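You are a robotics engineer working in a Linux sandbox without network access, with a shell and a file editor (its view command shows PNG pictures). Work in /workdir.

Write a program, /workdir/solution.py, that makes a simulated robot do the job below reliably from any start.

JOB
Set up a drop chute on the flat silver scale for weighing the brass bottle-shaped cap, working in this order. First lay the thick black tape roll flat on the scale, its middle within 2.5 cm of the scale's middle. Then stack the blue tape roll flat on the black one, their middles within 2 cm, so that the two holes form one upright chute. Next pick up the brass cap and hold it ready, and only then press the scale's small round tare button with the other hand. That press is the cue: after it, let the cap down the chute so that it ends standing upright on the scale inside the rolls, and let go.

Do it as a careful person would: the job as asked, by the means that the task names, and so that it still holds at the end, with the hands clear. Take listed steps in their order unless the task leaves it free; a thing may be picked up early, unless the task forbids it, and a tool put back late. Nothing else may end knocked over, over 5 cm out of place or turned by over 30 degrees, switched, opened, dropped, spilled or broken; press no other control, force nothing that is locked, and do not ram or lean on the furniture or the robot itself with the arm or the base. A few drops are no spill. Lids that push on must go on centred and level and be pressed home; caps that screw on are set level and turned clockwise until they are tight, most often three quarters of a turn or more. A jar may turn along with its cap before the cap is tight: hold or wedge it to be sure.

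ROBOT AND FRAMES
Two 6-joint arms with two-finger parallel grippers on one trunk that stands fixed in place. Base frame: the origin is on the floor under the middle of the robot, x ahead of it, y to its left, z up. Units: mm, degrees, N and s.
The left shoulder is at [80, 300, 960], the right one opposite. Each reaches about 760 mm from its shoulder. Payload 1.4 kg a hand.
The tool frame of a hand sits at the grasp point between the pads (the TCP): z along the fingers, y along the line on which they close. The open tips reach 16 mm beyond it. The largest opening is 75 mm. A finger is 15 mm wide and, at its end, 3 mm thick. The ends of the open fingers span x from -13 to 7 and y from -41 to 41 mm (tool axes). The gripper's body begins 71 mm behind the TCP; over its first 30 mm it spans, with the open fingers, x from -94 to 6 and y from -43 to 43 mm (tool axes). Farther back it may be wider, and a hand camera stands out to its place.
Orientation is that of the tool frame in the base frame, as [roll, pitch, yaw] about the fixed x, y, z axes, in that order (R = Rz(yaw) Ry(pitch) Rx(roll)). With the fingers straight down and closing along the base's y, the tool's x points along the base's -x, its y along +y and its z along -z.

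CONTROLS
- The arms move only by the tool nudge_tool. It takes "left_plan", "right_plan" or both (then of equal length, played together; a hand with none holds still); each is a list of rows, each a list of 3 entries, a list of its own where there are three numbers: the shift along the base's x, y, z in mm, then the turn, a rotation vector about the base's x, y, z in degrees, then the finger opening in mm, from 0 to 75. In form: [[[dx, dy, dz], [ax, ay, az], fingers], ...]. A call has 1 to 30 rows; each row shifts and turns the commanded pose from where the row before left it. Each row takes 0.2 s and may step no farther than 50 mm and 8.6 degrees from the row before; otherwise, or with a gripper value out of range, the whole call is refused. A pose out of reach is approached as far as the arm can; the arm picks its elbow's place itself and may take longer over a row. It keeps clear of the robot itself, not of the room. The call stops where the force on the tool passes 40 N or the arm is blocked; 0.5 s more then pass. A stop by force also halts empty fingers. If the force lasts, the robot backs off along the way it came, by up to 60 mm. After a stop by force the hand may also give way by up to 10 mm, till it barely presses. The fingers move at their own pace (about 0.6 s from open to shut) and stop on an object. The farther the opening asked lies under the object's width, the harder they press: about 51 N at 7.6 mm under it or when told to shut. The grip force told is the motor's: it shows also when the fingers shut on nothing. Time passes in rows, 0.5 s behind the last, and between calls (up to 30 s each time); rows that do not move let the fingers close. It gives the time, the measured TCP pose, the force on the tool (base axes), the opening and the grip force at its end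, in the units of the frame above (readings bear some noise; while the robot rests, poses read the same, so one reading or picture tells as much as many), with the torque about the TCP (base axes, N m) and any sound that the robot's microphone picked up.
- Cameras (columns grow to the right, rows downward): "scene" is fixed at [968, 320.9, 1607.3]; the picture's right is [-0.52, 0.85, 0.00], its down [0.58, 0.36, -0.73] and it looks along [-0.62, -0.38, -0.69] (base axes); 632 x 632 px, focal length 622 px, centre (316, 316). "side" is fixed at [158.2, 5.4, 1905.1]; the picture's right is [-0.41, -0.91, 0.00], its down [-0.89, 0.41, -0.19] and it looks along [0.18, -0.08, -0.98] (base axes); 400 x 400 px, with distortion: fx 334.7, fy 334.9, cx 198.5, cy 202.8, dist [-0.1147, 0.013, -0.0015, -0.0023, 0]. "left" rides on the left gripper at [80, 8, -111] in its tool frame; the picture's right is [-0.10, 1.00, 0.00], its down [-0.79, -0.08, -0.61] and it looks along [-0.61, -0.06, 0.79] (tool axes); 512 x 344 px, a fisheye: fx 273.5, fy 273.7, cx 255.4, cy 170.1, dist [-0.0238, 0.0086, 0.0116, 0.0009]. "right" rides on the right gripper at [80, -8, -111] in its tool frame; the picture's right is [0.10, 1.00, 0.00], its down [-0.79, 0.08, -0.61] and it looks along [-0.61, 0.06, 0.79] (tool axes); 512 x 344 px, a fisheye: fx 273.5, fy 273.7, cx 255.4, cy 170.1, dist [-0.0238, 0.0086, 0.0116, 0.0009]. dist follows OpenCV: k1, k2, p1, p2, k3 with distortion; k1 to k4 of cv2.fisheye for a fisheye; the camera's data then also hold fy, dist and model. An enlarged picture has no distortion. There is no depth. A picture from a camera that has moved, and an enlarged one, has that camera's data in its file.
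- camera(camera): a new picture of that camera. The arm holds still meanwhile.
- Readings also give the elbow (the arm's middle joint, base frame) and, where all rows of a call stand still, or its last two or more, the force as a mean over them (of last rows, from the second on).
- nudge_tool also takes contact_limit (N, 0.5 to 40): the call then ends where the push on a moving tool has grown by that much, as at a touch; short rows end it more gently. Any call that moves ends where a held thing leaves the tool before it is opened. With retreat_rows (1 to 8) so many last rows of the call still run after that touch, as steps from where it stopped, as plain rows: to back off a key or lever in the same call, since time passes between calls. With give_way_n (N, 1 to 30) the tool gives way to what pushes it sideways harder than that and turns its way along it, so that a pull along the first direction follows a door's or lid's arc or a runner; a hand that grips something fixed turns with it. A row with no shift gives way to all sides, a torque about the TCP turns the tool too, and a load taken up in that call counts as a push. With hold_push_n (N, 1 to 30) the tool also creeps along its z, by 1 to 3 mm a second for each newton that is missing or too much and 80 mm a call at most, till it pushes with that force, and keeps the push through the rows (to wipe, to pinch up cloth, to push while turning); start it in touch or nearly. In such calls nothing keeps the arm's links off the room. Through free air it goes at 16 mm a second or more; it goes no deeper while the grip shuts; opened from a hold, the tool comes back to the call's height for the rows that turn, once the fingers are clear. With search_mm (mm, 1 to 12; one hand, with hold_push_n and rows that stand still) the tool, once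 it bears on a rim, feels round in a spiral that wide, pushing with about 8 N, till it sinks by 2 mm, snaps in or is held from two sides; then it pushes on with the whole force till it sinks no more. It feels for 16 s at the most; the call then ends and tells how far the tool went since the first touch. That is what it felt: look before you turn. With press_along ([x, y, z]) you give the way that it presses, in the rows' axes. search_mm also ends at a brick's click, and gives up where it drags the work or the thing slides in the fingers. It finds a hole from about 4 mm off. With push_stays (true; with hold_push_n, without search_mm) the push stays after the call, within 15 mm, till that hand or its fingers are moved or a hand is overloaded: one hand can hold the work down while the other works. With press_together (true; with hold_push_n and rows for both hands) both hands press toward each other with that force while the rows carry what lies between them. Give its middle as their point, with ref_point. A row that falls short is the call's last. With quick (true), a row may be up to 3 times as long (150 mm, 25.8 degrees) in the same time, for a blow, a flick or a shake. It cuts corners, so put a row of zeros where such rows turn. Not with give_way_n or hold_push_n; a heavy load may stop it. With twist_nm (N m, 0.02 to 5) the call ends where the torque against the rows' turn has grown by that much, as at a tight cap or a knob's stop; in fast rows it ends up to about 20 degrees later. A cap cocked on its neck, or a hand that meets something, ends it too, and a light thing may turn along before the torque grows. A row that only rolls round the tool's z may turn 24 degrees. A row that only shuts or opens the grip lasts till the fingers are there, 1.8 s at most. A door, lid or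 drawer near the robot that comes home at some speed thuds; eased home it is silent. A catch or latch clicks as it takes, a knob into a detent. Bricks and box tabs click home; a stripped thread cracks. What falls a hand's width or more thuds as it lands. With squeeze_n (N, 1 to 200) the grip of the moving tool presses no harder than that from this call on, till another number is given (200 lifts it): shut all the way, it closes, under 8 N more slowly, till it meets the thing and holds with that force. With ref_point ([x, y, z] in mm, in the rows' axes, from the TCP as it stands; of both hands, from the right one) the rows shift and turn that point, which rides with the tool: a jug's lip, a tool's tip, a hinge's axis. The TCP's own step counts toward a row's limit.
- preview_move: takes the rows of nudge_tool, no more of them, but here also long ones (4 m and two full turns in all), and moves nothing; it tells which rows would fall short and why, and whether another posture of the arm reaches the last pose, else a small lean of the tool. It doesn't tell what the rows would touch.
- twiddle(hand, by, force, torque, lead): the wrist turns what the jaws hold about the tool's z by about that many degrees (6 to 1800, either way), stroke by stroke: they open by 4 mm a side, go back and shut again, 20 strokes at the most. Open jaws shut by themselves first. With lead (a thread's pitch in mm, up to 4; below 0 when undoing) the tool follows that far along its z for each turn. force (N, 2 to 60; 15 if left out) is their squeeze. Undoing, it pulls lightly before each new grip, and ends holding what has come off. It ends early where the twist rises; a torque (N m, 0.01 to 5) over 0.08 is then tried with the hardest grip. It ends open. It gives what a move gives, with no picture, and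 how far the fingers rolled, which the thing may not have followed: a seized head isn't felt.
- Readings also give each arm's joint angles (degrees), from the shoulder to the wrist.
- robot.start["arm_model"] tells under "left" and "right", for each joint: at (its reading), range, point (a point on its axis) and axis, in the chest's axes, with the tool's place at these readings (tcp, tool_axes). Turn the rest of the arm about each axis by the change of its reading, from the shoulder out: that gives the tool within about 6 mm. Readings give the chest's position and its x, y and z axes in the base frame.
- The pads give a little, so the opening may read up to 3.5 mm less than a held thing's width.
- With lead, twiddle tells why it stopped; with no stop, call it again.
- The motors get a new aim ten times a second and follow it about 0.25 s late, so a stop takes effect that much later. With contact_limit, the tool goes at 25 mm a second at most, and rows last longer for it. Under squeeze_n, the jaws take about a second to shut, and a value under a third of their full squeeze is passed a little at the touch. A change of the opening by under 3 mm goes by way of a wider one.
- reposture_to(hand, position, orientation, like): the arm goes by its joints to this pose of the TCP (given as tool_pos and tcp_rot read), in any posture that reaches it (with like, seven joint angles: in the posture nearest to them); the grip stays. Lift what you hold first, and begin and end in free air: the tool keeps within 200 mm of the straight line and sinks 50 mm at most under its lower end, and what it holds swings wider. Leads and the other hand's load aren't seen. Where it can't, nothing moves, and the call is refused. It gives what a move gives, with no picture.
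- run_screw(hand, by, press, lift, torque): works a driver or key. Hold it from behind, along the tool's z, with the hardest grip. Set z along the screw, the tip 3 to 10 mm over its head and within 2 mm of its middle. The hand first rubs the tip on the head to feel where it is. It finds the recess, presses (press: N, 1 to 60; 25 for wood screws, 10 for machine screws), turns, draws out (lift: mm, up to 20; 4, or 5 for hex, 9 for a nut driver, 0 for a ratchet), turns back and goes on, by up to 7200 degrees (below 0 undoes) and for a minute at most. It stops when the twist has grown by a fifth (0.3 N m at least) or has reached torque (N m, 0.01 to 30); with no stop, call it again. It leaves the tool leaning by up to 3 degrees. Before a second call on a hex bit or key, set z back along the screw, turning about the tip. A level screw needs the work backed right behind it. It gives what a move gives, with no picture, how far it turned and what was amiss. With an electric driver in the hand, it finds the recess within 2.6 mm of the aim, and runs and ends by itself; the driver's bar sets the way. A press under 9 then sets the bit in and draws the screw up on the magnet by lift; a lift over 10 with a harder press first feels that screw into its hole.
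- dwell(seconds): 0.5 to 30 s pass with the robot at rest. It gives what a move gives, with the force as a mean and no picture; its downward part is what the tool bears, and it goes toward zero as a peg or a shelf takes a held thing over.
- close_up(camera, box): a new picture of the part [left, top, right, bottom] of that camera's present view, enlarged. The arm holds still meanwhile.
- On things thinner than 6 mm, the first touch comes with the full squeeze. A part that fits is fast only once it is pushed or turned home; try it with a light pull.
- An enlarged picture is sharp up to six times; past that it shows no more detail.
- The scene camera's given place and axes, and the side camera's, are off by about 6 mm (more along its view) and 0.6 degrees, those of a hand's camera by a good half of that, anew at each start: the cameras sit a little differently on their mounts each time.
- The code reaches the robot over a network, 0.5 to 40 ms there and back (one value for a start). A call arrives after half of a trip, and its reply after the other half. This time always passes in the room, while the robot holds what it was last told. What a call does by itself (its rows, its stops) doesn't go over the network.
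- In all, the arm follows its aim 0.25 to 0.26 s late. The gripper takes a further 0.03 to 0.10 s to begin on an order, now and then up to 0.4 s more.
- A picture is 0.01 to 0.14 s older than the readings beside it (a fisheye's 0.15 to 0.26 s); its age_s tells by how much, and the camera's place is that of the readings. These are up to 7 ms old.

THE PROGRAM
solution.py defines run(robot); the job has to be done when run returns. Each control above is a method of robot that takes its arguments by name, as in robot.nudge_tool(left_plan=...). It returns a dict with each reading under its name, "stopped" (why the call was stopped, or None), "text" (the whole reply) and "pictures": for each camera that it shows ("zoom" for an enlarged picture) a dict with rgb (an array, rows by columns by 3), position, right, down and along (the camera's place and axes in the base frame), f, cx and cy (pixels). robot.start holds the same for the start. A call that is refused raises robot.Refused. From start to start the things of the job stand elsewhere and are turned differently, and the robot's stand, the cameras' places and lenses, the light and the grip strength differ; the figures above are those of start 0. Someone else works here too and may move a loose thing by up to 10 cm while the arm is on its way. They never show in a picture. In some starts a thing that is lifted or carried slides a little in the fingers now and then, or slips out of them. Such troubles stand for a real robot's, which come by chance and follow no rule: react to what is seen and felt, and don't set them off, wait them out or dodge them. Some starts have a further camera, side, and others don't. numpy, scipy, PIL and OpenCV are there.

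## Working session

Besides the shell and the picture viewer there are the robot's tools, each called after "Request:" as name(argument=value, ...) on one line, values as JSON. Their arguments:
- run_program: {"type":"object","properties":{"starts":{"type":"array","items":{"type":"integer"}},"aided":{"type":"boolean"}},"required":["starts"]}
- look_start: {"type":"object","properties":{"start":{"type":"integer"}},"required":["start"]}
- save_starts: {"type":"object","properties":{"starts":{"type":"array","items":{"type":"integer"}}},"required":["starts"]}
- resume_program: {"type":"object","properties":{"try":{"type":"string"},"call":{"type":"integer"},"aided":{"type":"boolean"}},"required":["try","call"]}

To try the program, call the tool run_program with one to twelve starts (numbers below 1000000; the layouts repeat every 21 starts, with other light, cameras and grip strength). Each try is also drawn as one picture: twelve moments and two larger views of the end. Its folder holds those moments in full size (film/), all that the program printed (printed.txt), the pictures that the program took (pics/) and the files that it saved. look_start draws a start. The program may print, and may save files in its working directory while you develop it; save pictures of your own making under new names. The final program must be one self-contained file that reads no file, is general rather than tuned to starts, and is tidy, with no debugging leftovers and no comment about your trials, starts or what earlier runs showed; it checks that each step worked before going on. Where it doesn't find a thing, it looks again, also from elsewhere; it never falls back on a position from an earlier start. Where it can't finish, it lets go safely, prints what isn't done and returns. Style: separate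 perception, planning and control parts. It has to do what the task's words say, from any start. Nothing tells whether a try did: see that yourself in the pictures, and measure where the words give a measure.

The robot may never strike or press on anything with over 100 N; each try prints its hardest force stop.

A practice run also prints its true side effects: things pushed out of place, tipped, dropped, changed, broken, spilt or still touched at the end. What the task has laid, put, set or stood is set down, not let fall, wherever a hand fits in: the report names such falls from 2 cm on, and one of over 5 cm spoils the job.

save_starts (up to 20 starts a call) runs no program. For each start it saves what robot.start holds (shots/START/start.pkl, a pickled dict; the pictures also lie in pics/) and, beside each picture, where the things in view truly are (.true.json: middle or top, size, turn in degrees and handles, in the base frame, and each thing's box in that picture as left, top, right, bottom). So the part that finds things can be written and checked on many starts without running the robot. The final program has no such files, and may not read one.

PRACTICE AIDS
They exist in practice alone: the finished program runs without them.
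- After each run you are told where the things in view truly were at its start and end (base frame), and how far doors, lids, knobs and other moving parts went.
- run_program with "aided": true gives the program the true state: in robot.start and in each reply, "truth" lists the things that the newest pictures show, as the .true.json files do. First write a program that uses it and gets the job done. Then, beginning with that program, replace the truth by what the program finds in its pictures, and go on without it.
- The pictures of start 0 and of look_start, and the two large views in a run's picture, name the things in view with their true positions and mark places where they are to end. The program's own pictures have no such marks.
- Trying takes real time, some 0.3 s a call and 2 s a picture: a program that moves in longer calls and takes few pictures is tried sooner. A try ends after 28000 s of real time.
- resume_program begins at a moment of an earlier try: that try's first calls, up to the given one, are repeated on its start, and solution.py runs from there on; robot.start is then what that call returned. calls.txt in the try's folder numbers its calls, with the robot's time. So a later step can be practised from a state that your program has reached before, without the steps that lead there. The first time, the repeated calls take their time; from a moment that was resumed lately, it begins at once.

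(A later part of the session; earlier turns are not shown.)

View /workdir/dev/m0.png

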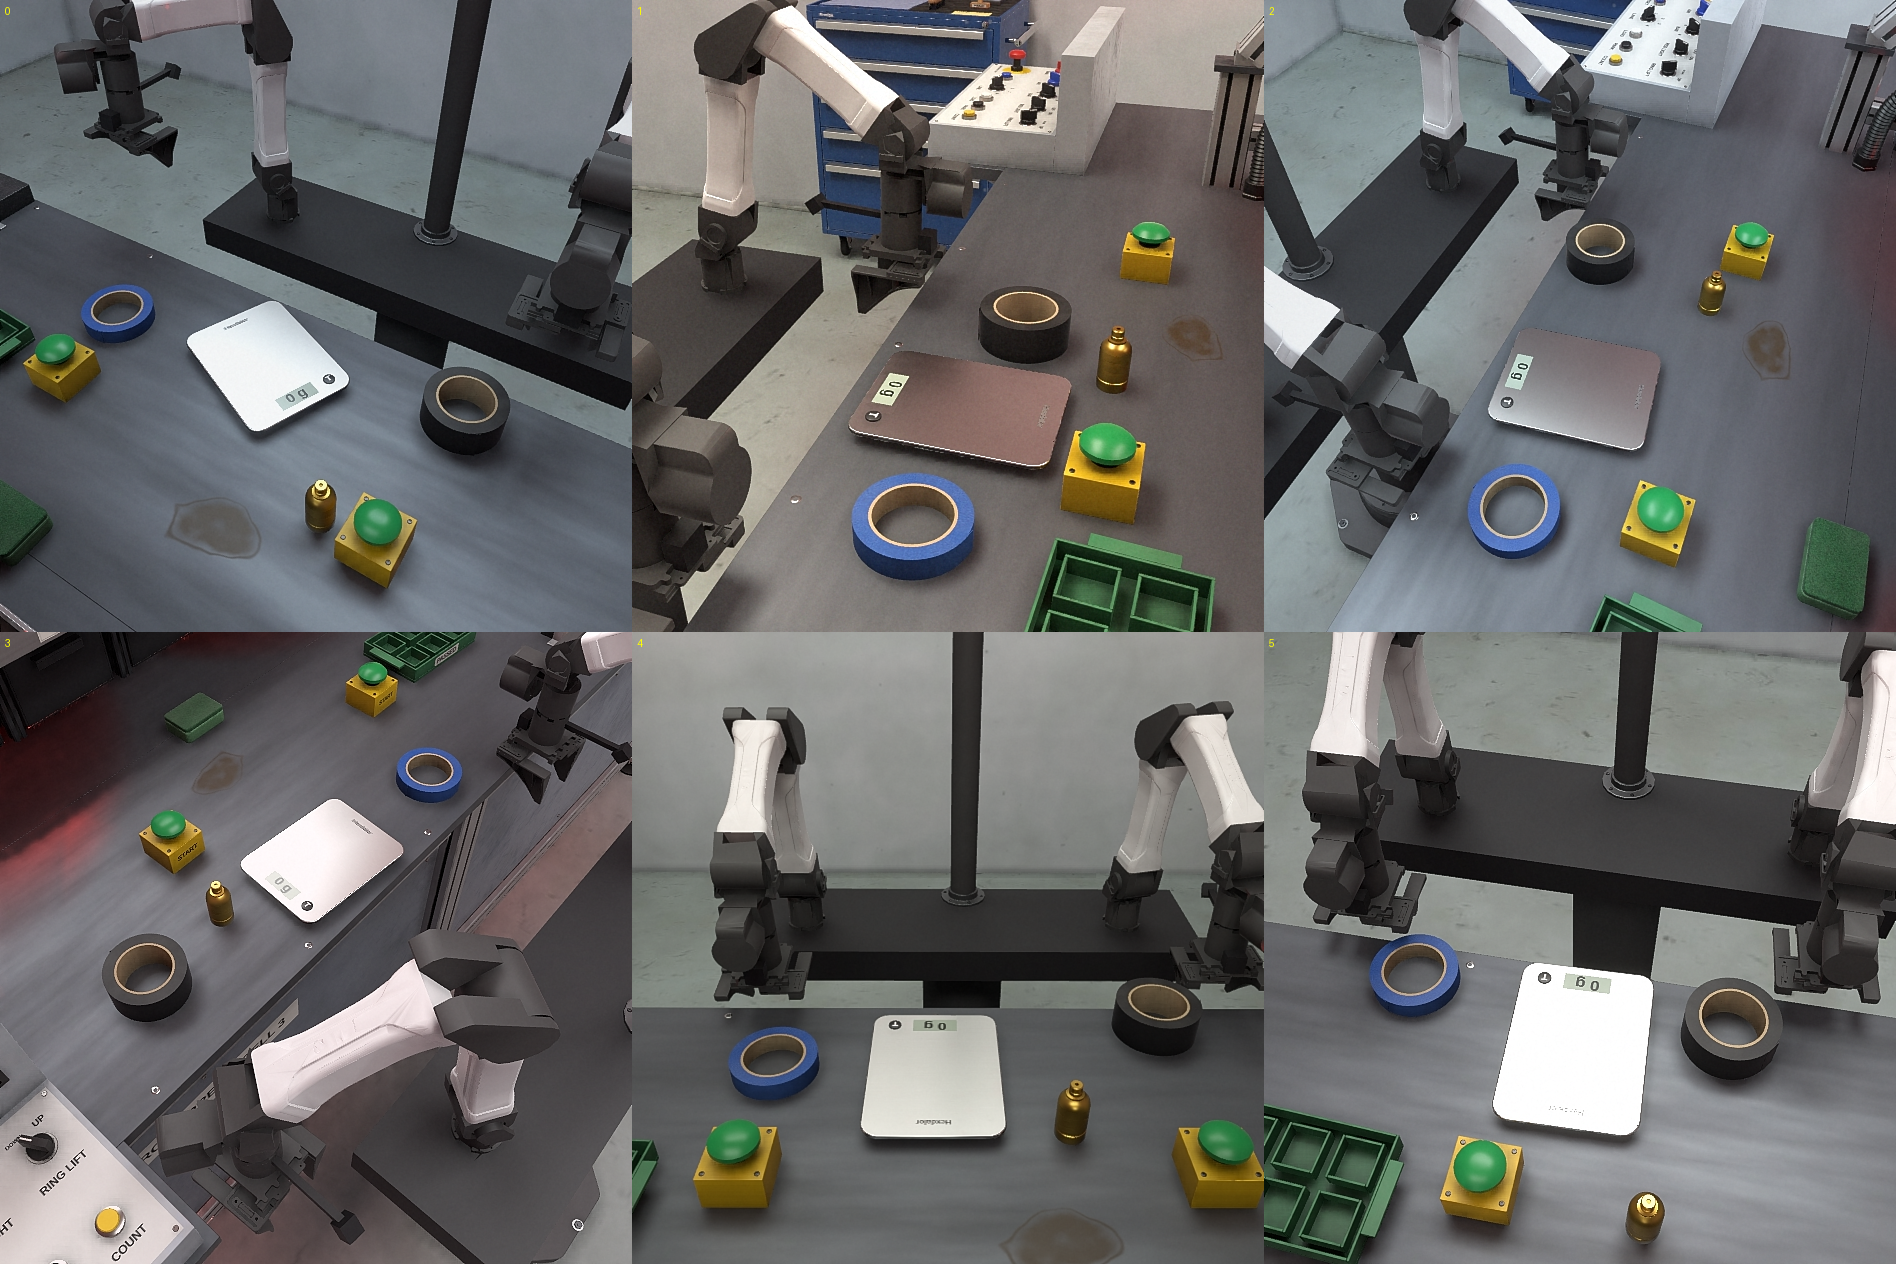

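View /workdir/dev/m6.png

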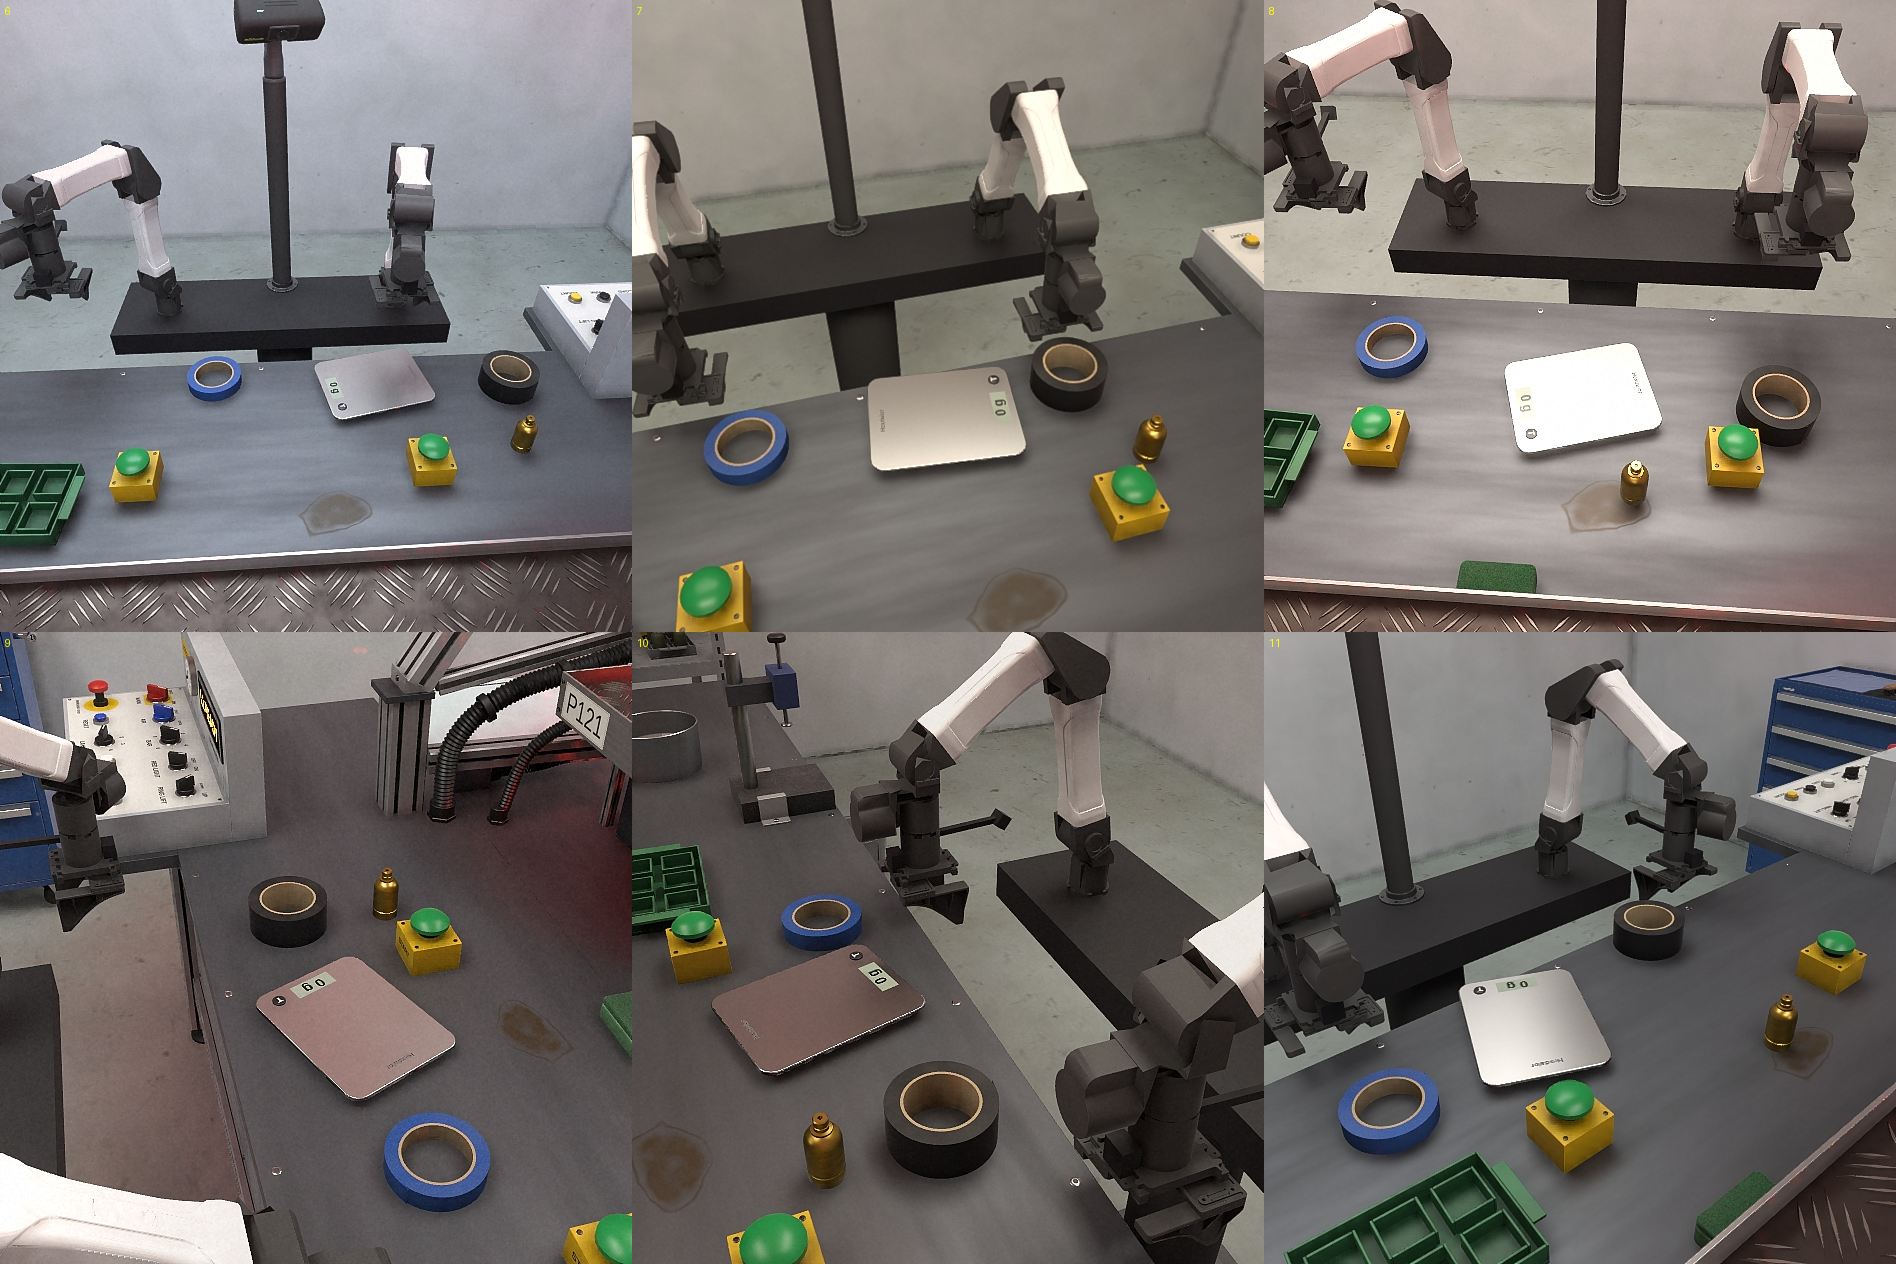

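View /workdir/dev/m12.png

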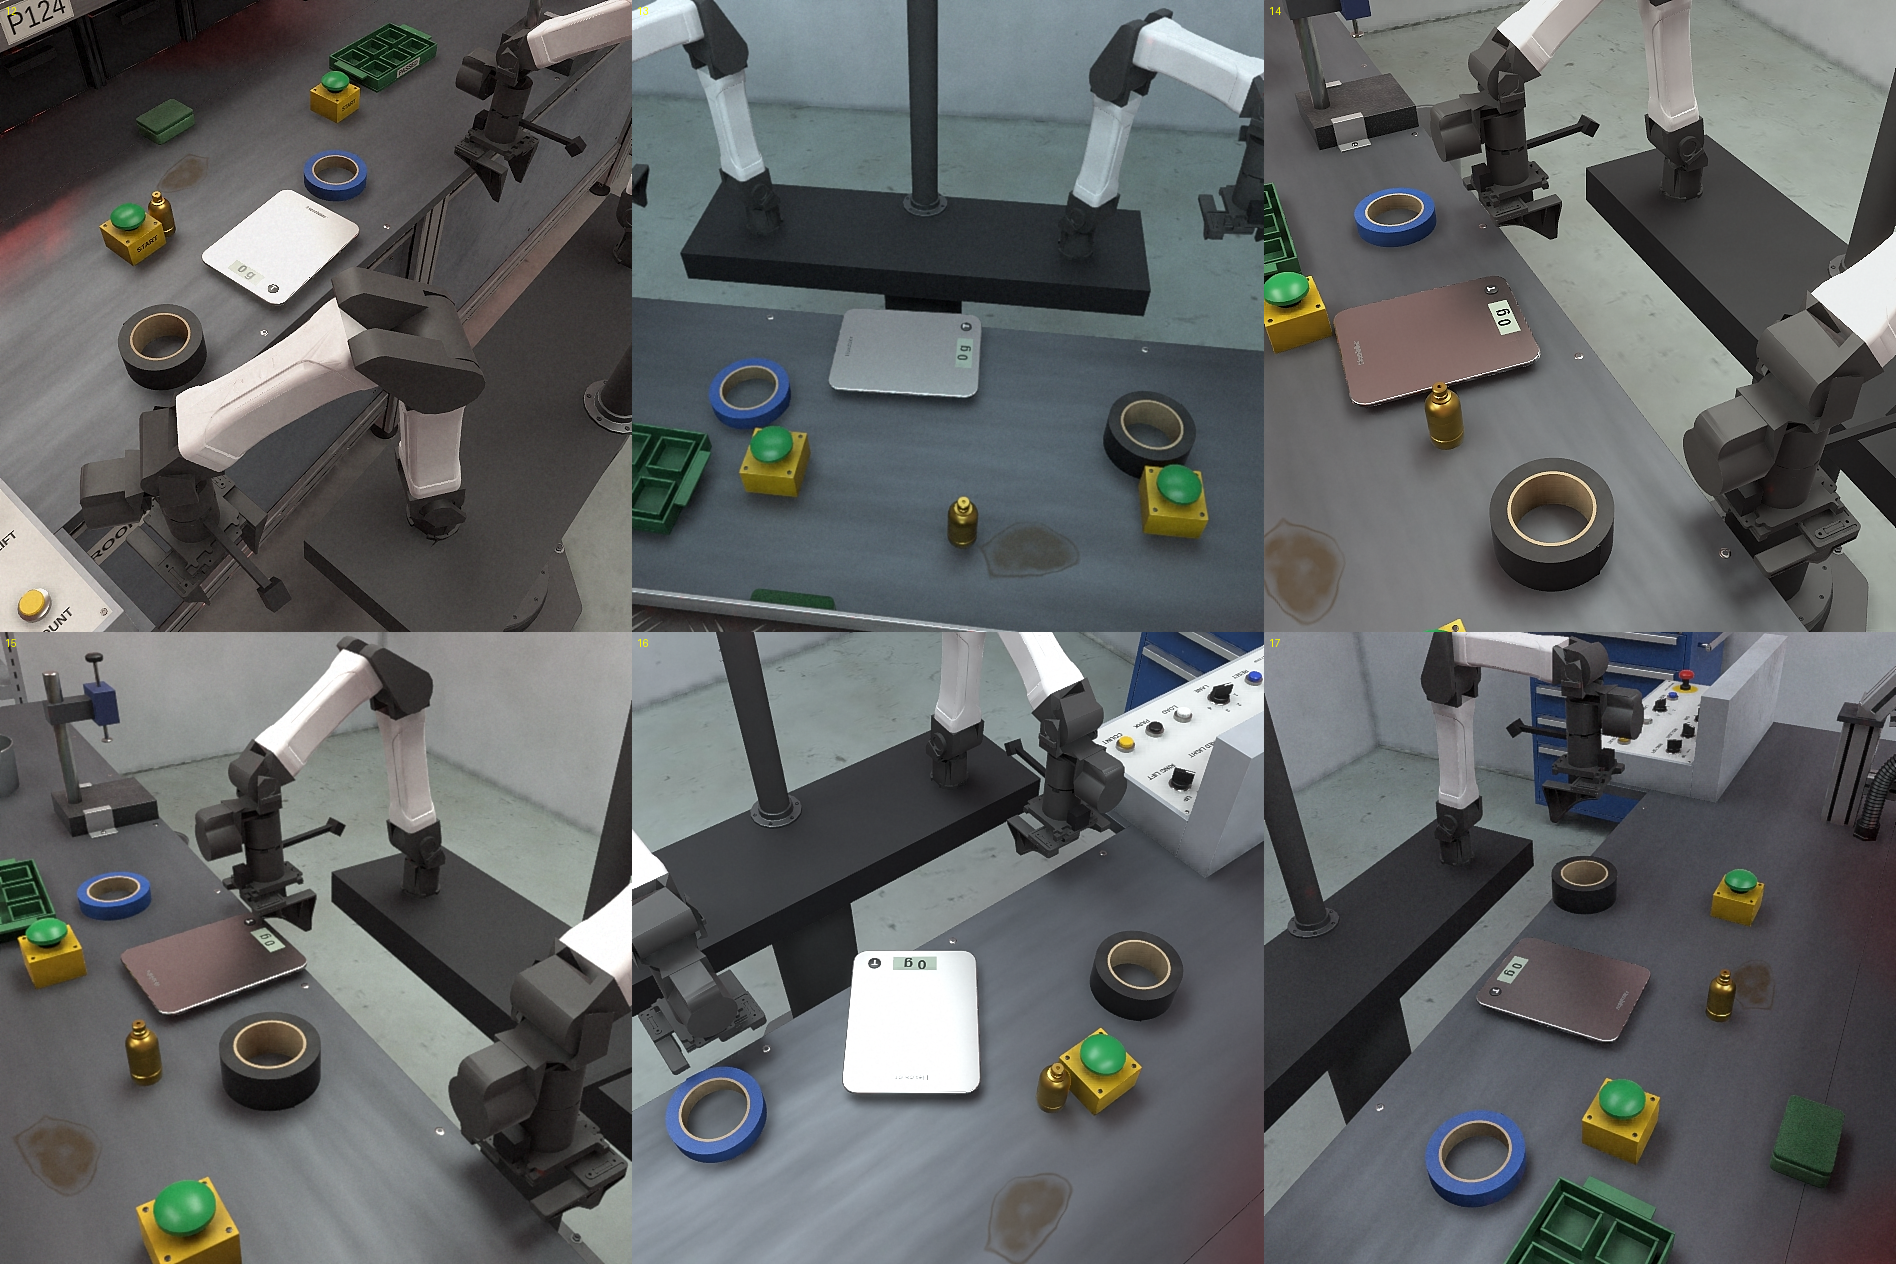

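```bash
cd /workdir; cat > solution.py <<'E'
import numpy as np, pickle, time
from scipy.spatial.transform import Rotation as Rot
LOG=[]
def rec(tag,r):
    LOG.append((tag,r)); print('##',tag, list(r.get('pictures',{}))); print(r['text'])
    return r
def run(robot):
    s=robot.start
    print([k for k in s], dir(robot))
    T={t['name']:t for t in s['truth']} if isinstance(s['truth'],list) else s['truth']
    print(type(s['truth']), str(s['truth'])[:300])
    for tag,box in [('cap',[270,455,375,560]),('scale',[180,280,360,460]),('black',[410,355,520,465]),('blue',[66,260,172,366]),('grip',[50,40,200,190])]:
        rec(tag,robot.close_up(camera='scene',box=box))
    r=rec('up',robot.nudge_tool(left_plan=[[[0,0,10],[0,0,0],75]]*5))
    r=rec('still',robot.nudge_tool(left_plan=[[[0,0,0],[0,0,0],75]]*3))
    r=rec('still',robot.nudge_tool(left_plan=[[[0,0,0],[0,0,0],75]]*3))
    r=rec('fwd',robot.nudge_tool(left_plan=[[[20,-10,0],[0,0,0],75]]*8))
    rec('cam',robot.camera(camera='left'))
    r=rec('fwd',robot.nudge_tool(left_plan=[[[10,-30,-3],[0,0,0],0]]*9))
    rec('cam',robot.camera(camera='left'))
    rec('zoom',robot.close_up(camera='left',box=[176,90,336,250]))
    rec('cam',robot.camera(camera='scene'))
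    print(robot.preview_move(left_plan=[[[300,0,-80],[0,0,0],0]]))
    pickle.dump(LOG,open('log.pkl','wb'))
E
```

```text
(no output)
```

Request:
run_program(starts=[0], aided=true)

```text
start 0: the program ran to its end; ended at 5 s after 15 calls; force stops 0; side effects: none; picture: runs/003_start0/film.png
truly, at the start (base frame, mm): duct tape middle [405.0, 224.0, 924.0], turned 127.0 degrees; parts scale middle [464.0, -65.0, 909.0], turned 155.0 degrees; masking tape middle [500.0, -328.0, 912.0], turned 108.0 degrees; brass master cap middle [636.0, 132.0, 939.0], turned -125.0 degrees; parts scale tare button middle [450.0, 36.0, 919.0], slid to -0.0 (shut 0.0, open 2.0); ring lift switch middle [360.0, 640.0, 987.0], turned to 0.0 degrees (shut 0.0, open 60.0); left start button middle [635.0, 205.0, 962.0], slid to -0.0 (shut 0.0, open 4.0); gauge plunger middle [395.0, -790.0, 1152.0], slid to -0.0 (shut 0.0, open 32.0); right start button middle [635.0, -305.0, 962.0], slid to -0.0 (shut 0.0, open 4.0); red light switch middle [360.0, 740.0, 987.0], turned to 60.0 degrees (shut 0.0, open 60.0)
truly, at the end (base frame, mm): duct tape middle [405.0, 224.0, 924.0], turned 127.0 degrees; parts scale middle [464.0, -65.0, 909.0], turned 155.0 degrees; masking tape middle [500.0, -328.0, 912.0], turned 108.0 degrees; brass master cap middle [636.0, 132.0, 939.0], turned -125.0 degrees; parts scale tare button middle [450.0, 36.0, 919.0], slid to -0.0 (shut 0.0, open 2.0); left start button middle [635.0, 205.0, 962.0], slid to -0.0 (shut 0.0, open 4.0); gauge plunger middle [395.0, -790.0, 1152.0], slid to -0.0 (shut 0.0, open 32.0); right start button middle [635.0, -305.0, 962.0], slid to -0.0 (shut 0.0, open 4.0)
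truly, parts that move: parts scale tare button slides from 0 (shut) to 2 (open) mm: -0 at the start, -0 to -0 on the way, -0 at the end; ring lift switch turns from 0 (shut) to 60 (open) degrees: 0 at the start, 0 to 0 on the way, 0 at the end; left start button slides from 0 (shut) to 4 (open) mm: -0 at the start, -0 to -0 on the way, -0 at the end; gauge plunger slides from 0 (shut) to 32 (open) mm: -0 at the start, -0 to -0 on the way, -0 at the end; right start button slides from 0 (shut) to 4 (open) mm: -0 at the start, -0 to -0 on the way, -0 at the end; red light switch turns from 0 (shut) to 60 (open) degrees: 60 at the start, 60 to 60 on the way, 60 at the end
.0, 21.7, 0.0, 69.9, 88.0, 90.2, 17.5]
left_elbow: [172.0, 264.1, 1205.0]
left hand out of reach, approached as far as the arm can: row 4 (row 4: joint 4 at its end (1 is at the shoulder); short by 21.0 mm and 0.0 degrees)
right_tool_pos: [236.8, -460.3, 1033.6]
right_tcp_rot: [179.6, -0.1, 179.7]
right_wrist_force: [-0.1, 0.6, 1.0]
right_ft_torque: [-0.03, 0.0, 0.01]
right_width: 75.0
right_gripper_force: 0.1
right_joint angles: [-36.2, 1.5, 0.0, 90.9, 88.0, 89.7, -35.9]
right_elbow: [82.0, -315.9, 1223.9]
left joints allow a turn about the tool's z of: [140.0, -100.0]
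chest position: [0.0, 0.2, 959.9]
chest axes: [[1.0, 0.0, 0.0], [0.0, 1.0, 0.0], [0.0, 0.0, 1.0]]
## cam ['left']
taken
## zoom ['zoom']
3.00 times; it has an f, cx and cy of its own
## cam ['scene']
taken
{'stopped': None, 'text': 'left hand would fall short: row 1 (row 1: joint 4 at its end (1 is at the shoulder); short by 289.0 mm and 0.0 degrees; no clear posture reaches the last pose from here)', 'left hand would fall short': 'row 1 (row 1: joint 4 at its end (1 is at the shoulder); short by 289.0 mm and 0.0 degrees; no clear posture reaches the last pose from here)', 'truth': [{'name': 'duct tape', 'centre': [405.0, 224.0, 924.0], 'size': [115.0, 115.0, 48.0], 'yaw': 127.0, 'tilt': 0, 'foot_top_z': [900.0, 948.0]}, {'name': 'parts scale', 'centre': [464.0, -65.0, 909.0], 'size': [170.0, 220.0, 18.0], 'yaw': 155.0, 'tilt': 0, 'foot_top_z': [900.0, 918.0]}, {'name': 'masking tape', 'centre': [500.0, -328.0, 912.0], 'size': [112.0, 112.0, 25.0], 'yaw': 108.0, 'tilt': 0, 'foot_top_z': [900.0, 925.0]}, {'name': 'brass master cap', 'centre': [636.0, 132.0, 939.0], 'size': [37.0, 36.0, 78.0], 'yaw': -125.0, 'tilt': 0, 'foot_top_z': [900.0, 978.0]}, {'name': 'parts scale tare button', 'centre': [450.0, 36.0, 919.0], 'handles': [[450.0, 36.0, 921.0]], 'moves': 'slides', 'axis': [0.0, 0.0, -1.0], 'now': -0.0, 'shut_open': [0.0, 2.0]}, {'name': 'left start button', 'centre': [635.0, 205.0, 962.0], 'handles': [[635.0, 205.0, 975.0]], 'moves': 'slides', 'axis': [0.0, 0.0, -1.0], 'now': -0.0, 'shut_open': [0.0, 4.0]}, {'name': 'gauge plunger', 'centre': [395.0, -790.0, 1152.0], 'handles': [[395.0, -790.0, 1202.0]], 'moves': 'slides', 'axis': [0.0, 0.0, -1.0], 'now': -0.0, 'shut_open': [0.0, 32.0]}, {'name': 'right start button', 'centre': [635.0, -305.0, 962.0], 'handles': [[635.0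, -305.0, 975.0]], 'moves': 'slides', 'axis': [0.0, 0.0, -1.0], 'now': -0.0, 'shut_open': [0.0, 4.0]}], 'pictures': {}}
```

```bash
cd /workdir; ls -R runs/003_start0 | head -70; cat runs/003_start0/calls.txt; grep -v -E '^(right|chest)' runs/003_start0/printed.txt | cut -c1-700 | head -90
```

```text
runs/003_start0:
calls.txt
film
film.png
log.pkl
pics
printed.txt
solution.py

runs/003_start0/film:
00_0s.png
01_0s.png
02_5s.png
03_5s.png
04_5s.png
05_5s.png
06_5s.png
07_5s.png
08_5s.png
09_5s.png
10_5s.png
11_5s.png

runs/003_start0/pics:
000_left.json
000_left.png
000_right.json
000_right.png
000_scene.json
000_scene.png
000_side.json
000_side.png
001_zoom.json
001_zoom.png
002_zoom.json
002_zoom.png
003_zoom.json
003_zoom.png
004_zoom.json
004_zoom.png
005_zoom.json
005_zoom.png
010_left.json
010_left.png
013_left.json
013_left.png
014_zoom.json
014_zoom.png
015_scene.json
015_scene.png
1 0.0 s close_up
2 0.1 s close_up
3 0.1 s close_up
4 0.1 s close_up
5 0.1 s close_up
6 0.9 s nudge_tool
7 2.0 s nudge_tool
8 3.1 s nudge_tool
9 4.0 s nudge_tool
10 4.0 s camera
11 5.4 s nudge_tool
12 5.4 s camera
13 5.4 s close_up
14 5.4 s camera
15 5.5 s preview_move
['stopped', 'text', 't', 'left_tool_pos', 'left_tcp_rot', 'left_wrist_force', 'left_ft_torque', 'left_width', 'left_gripper_force', 'left_joint angles', 'left_elbow', 'right_tool_pos', 'right_tcp_rot', 'right_wrist_force', 'right_ft_torque', 'right_width', 'right_gripper_force', 'right_joint angles', 'right_elbow', 'chest position', 'chest axes', 'truth', 'pictures', 'arm_model'] ['Refused', '__class__', '__delattr__', '__dict__', '__dir__', '__doc__', '__eq__', '__firstlineno__', '__format__', '__ge__', '__getattr__', '__getattribute__', '__getstate__', '__gt__', '__hash__', '__init__', '__init_subclass__', '__le__',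 '__lt__', '__module__', '__ne__', '__new__', '__reduce__', '__reduce_ex__'
<class 'list'> [{'name': 'duct tape', 'centre': [405.0, 224.0, 924.0], 'size': [115.0, 115.0, 48.0], 'yaw': 127.0, 'tilt': 0, 'foot_top_z': [900.0, 948.0]}, {'name': 'parts scale', 'centre': [464.0, -65.0, 909.0], 'size': [170.0, 220.0, 18.0], 'yaw': 155.0, 'tilt': 0, 'foot_top_z': [900.0, 918.0]}, {'name': 'maski
## cap ['zoom']
6.02 times; it has an f, cx and cy of its own
## scale ['zoom']
3.51 times; it has an f, cx and cy of its own
## black ['zoom']
5.75 times; it has an f, cx and cy of its own
## blue ['zoom']
5.96 times; it has an f, cx and cy of its own
## grip ['zoom']
4.21 times; it has an f, cx and cy of its own
## up []
t: 0.9
left_tool_pos: [305.6, 302.6, 1033.2]
left_tcp_rot: [179.6, 0.0, 180.0]
left_wrist_force: [0.7, 0.4, -0.7]
left_ft_torque: [-0.01, -0.01, 0.02]
left_width: 75.0
left_gripper_force: 0.1
left_joint angles: [-0.3, 4.8, 0.0, 87.4, 87.8, 90.4, -0.3]
left_elbow: [102.0, 299.9, 1223.2]
left hand out of reach, approached as far as the arm can: row 1 (row 1: joint 4 at its end (1 is at the shoulder); short by 10.0 mm and 0.0 degrees)
left joints allow a turn about the tool's z of: [120.0, -120.0]
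## still []
t: 2.0
left_tool_pos: [305.6, 302.6, 1033.2]
left_tcp_rot: [179.6, 0.0, 180.0]
left_wrist_force: [0.8, 0.7, 0.5]
left_mean force: [0.12, 0.03, -0.01]
left_ft_torque: [0.02, 0.0, -0.02]
left_width: 75.0
left_gripper_force: 0.0
left_joint angles: [-0.3, 4.8, 0.0, 87.4, 87.8, 90.4, -0.3]
left_elbow: [102.0, 299.9, 1223.2]
left joints allow a turn about the tool's z of: [120.0, -120.0]
## still []
t: 3.1
left_tool_pos: [305.6, 302.6, 1033.1]
left_tcp_rot: [179.6, 0.0, 180.0]
left_wrist_force: [-0.4, -1.1, -0.6]
left_mean force: [0.26, -0.08, 0.18]
left_ft_torque: [0.0, -0.02, 0.04]
left_width: 75.0
left_gripper_force: 0.1
left_joint angles: [-0.3, 4.8, 0.0, 87.4, 87.8, 90.4, -0.3]
left_elbow: [102.0, 299.9, 1223.2]
left joints allow a turn about the tool's z of: [120.0, -120.0]
## fwd []
t: 4.0
left_tool_pos: [332.6, 289.1, 1030.8]
left_tcp_rot: [179.7, 0.6, 179.9]
left_wrist_force: [-5.1, 1.0, -3.0]
left_ft_torque: [0.03, 0.02, -0.04]
left_width: 75.0
left_gripper_force: 0.1
left_joint angles: [2.1, 10.4, 0.0, 81.5, 87.6, 90.3, 2.0]
left_elbow: [126.8, 296.9, 1220.0]
left hand out of reach, approached as far as the arm can: row 2 (row 2: joint 4 at its end (1 is at the shoulder); short by 12.0 mm and 0.0 degrees)
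left joints allow a turn about the tool's z of: [120.0, -120.0]
## cam ['left']
taken
## fwd []
t: 5.4
left_tool_pos: [364.1, 188.0, 1018.3]
left_tcp_rot: [179.9, 0.5, 179.6]
left_wrist_force: [-5.0, 1.9, -2.1]
left_ft_torque: [-0.05, 0.03, -0.04]
left_width: 0.0
left_gripper_force: 39.7
left_joint angles: [18.0, 21.7, 0.0, 69.9, 88.0, 90.2, 17.5]
left_elbow: [172.0, 264.1, 1205.0]
left hand out of reach, approached as far as the arm can: row 4 (row 4: joint 4 at its end (1 is at the shoulder); short by 21.0 mm and 0.0 degrees)
left joints allow a turn about the tool's z of: [140.0, -100.0]
## cam ['left']
taken
## zoom ['zoom']
3.00 times; it has an f, cx and cy of its own
## cam ['scene']
taken
{'stopped': None, 'text': 'left hand would fall short: row 1 (row 1: joint 4 at its end (1 is at the shoulder); short by 289.0 mm and 0.0 degrees; no clear posture reaches the last pose from here)', 'left hand would fall short': 'row 1 (row 1: joint 4 at its end (1 is at the shoulder); short by 289.0 mm and 0.0 degrees; no clear posture reaches the last pose from here)', 'truth': [{'name': 'duct tape', 'centre': [405.0, 224.0, 924.0], 'size': [115.0, 115.0, 48.0], 'yaw': 127.0, 'tilt': 0, 'foot_top_z': [900.0, 948.0]}, {'name': 'parts scale', 'centre': [464.0, -65.0, 909.0], 'size': [170.0, 220.0, 18.0], 'yaw': 155.0, 'tilt': 0, 'foot_top_z': [900.0, 918.0]}, {'name': 'masking tape', 'centre
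```

```bash
cd /workdir; cat > dev/mont.py <<'E'
import sys
from PIL import Image, ImageDraw
out=sys.argv[1]; cols=int(sys.argv[2]); w=int(sys.argv[3]); fs=sys.argv[4:]
ims=[Image.open(f).convert('RGB') for f in fs]
ims=[i.resize((w,int(i.height*w/i.width)),Image.LANCZOS) for i in ims]
rows=[ims[i:i+cols] for i in range(0,len(ims),cols)]
H=sum(max(i.height for i in r) for r in rows)
m=Image.new('RGB',(w*cols,H)); y=0;k=0
for r in rows:
    for j,i in enumerate(r):
        ImageDraw.Draw(i).text((4,4),'/'.join(fs[k].split('/')[-3:]),fill=(255,255,0)); k+=1
        m.paste(i,(j*w,y))
    y+=max(i.height for i in r)
m.save(out)
E
P=runs/003_start0/pics; python3 dev/mont.py dev/v.png 3 600 $P/00[1-5]_zoom.png $P/014_zoom.png $P/010_left.png $P/013_left.png $P/015_scene.png; cat $P/001_zoom.json; echo; cat $P/014_zoom.json; echo; cat $P/013_left.json; python3 -c "
from PIL import Image
print(Image.open('$P/014_zoom.png').size,Image.open('$P/001_zoom.png').size)"
```

```text
{"position": [968.0, 320.9, 1607.3], "right": [-0.524, 0.8517, 0.0], "down": [0.5835, 0.3589, -0.7285], "along": [-0.6205, -0.3817, -0.685], "f": 3742.1, "cx": 276.9, "cy": -836.6, "age_s": 0.114}
{"position": [283.9, 195.7, 1128.8], "right": [0.1038, 0.9946, 0.0019], "down": [0.7807, -0.0827, 0.6194], "along": [0.6162, -0.0628, -0.7851], "f": 821.5, "cx": 253.8, "cy": 256.2, "age_s": 0.189}
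{"position": [283.9, 195.7, 1128.8], "right": [0.1038, 0.9946, 0.002], "down": [0.7807, -0.0827, 0.6194], "along": [0.6162, -0.0627, -0.7851], "f": 273.5, "cx": 255.4, "cy": 170.1, "fy": 273.7, "dist": [-0.0238, 0.0086, 0.0116, 0.0009], "model": "fisheye", "age_s": 0.203}(512, 512) (632, 632)
```

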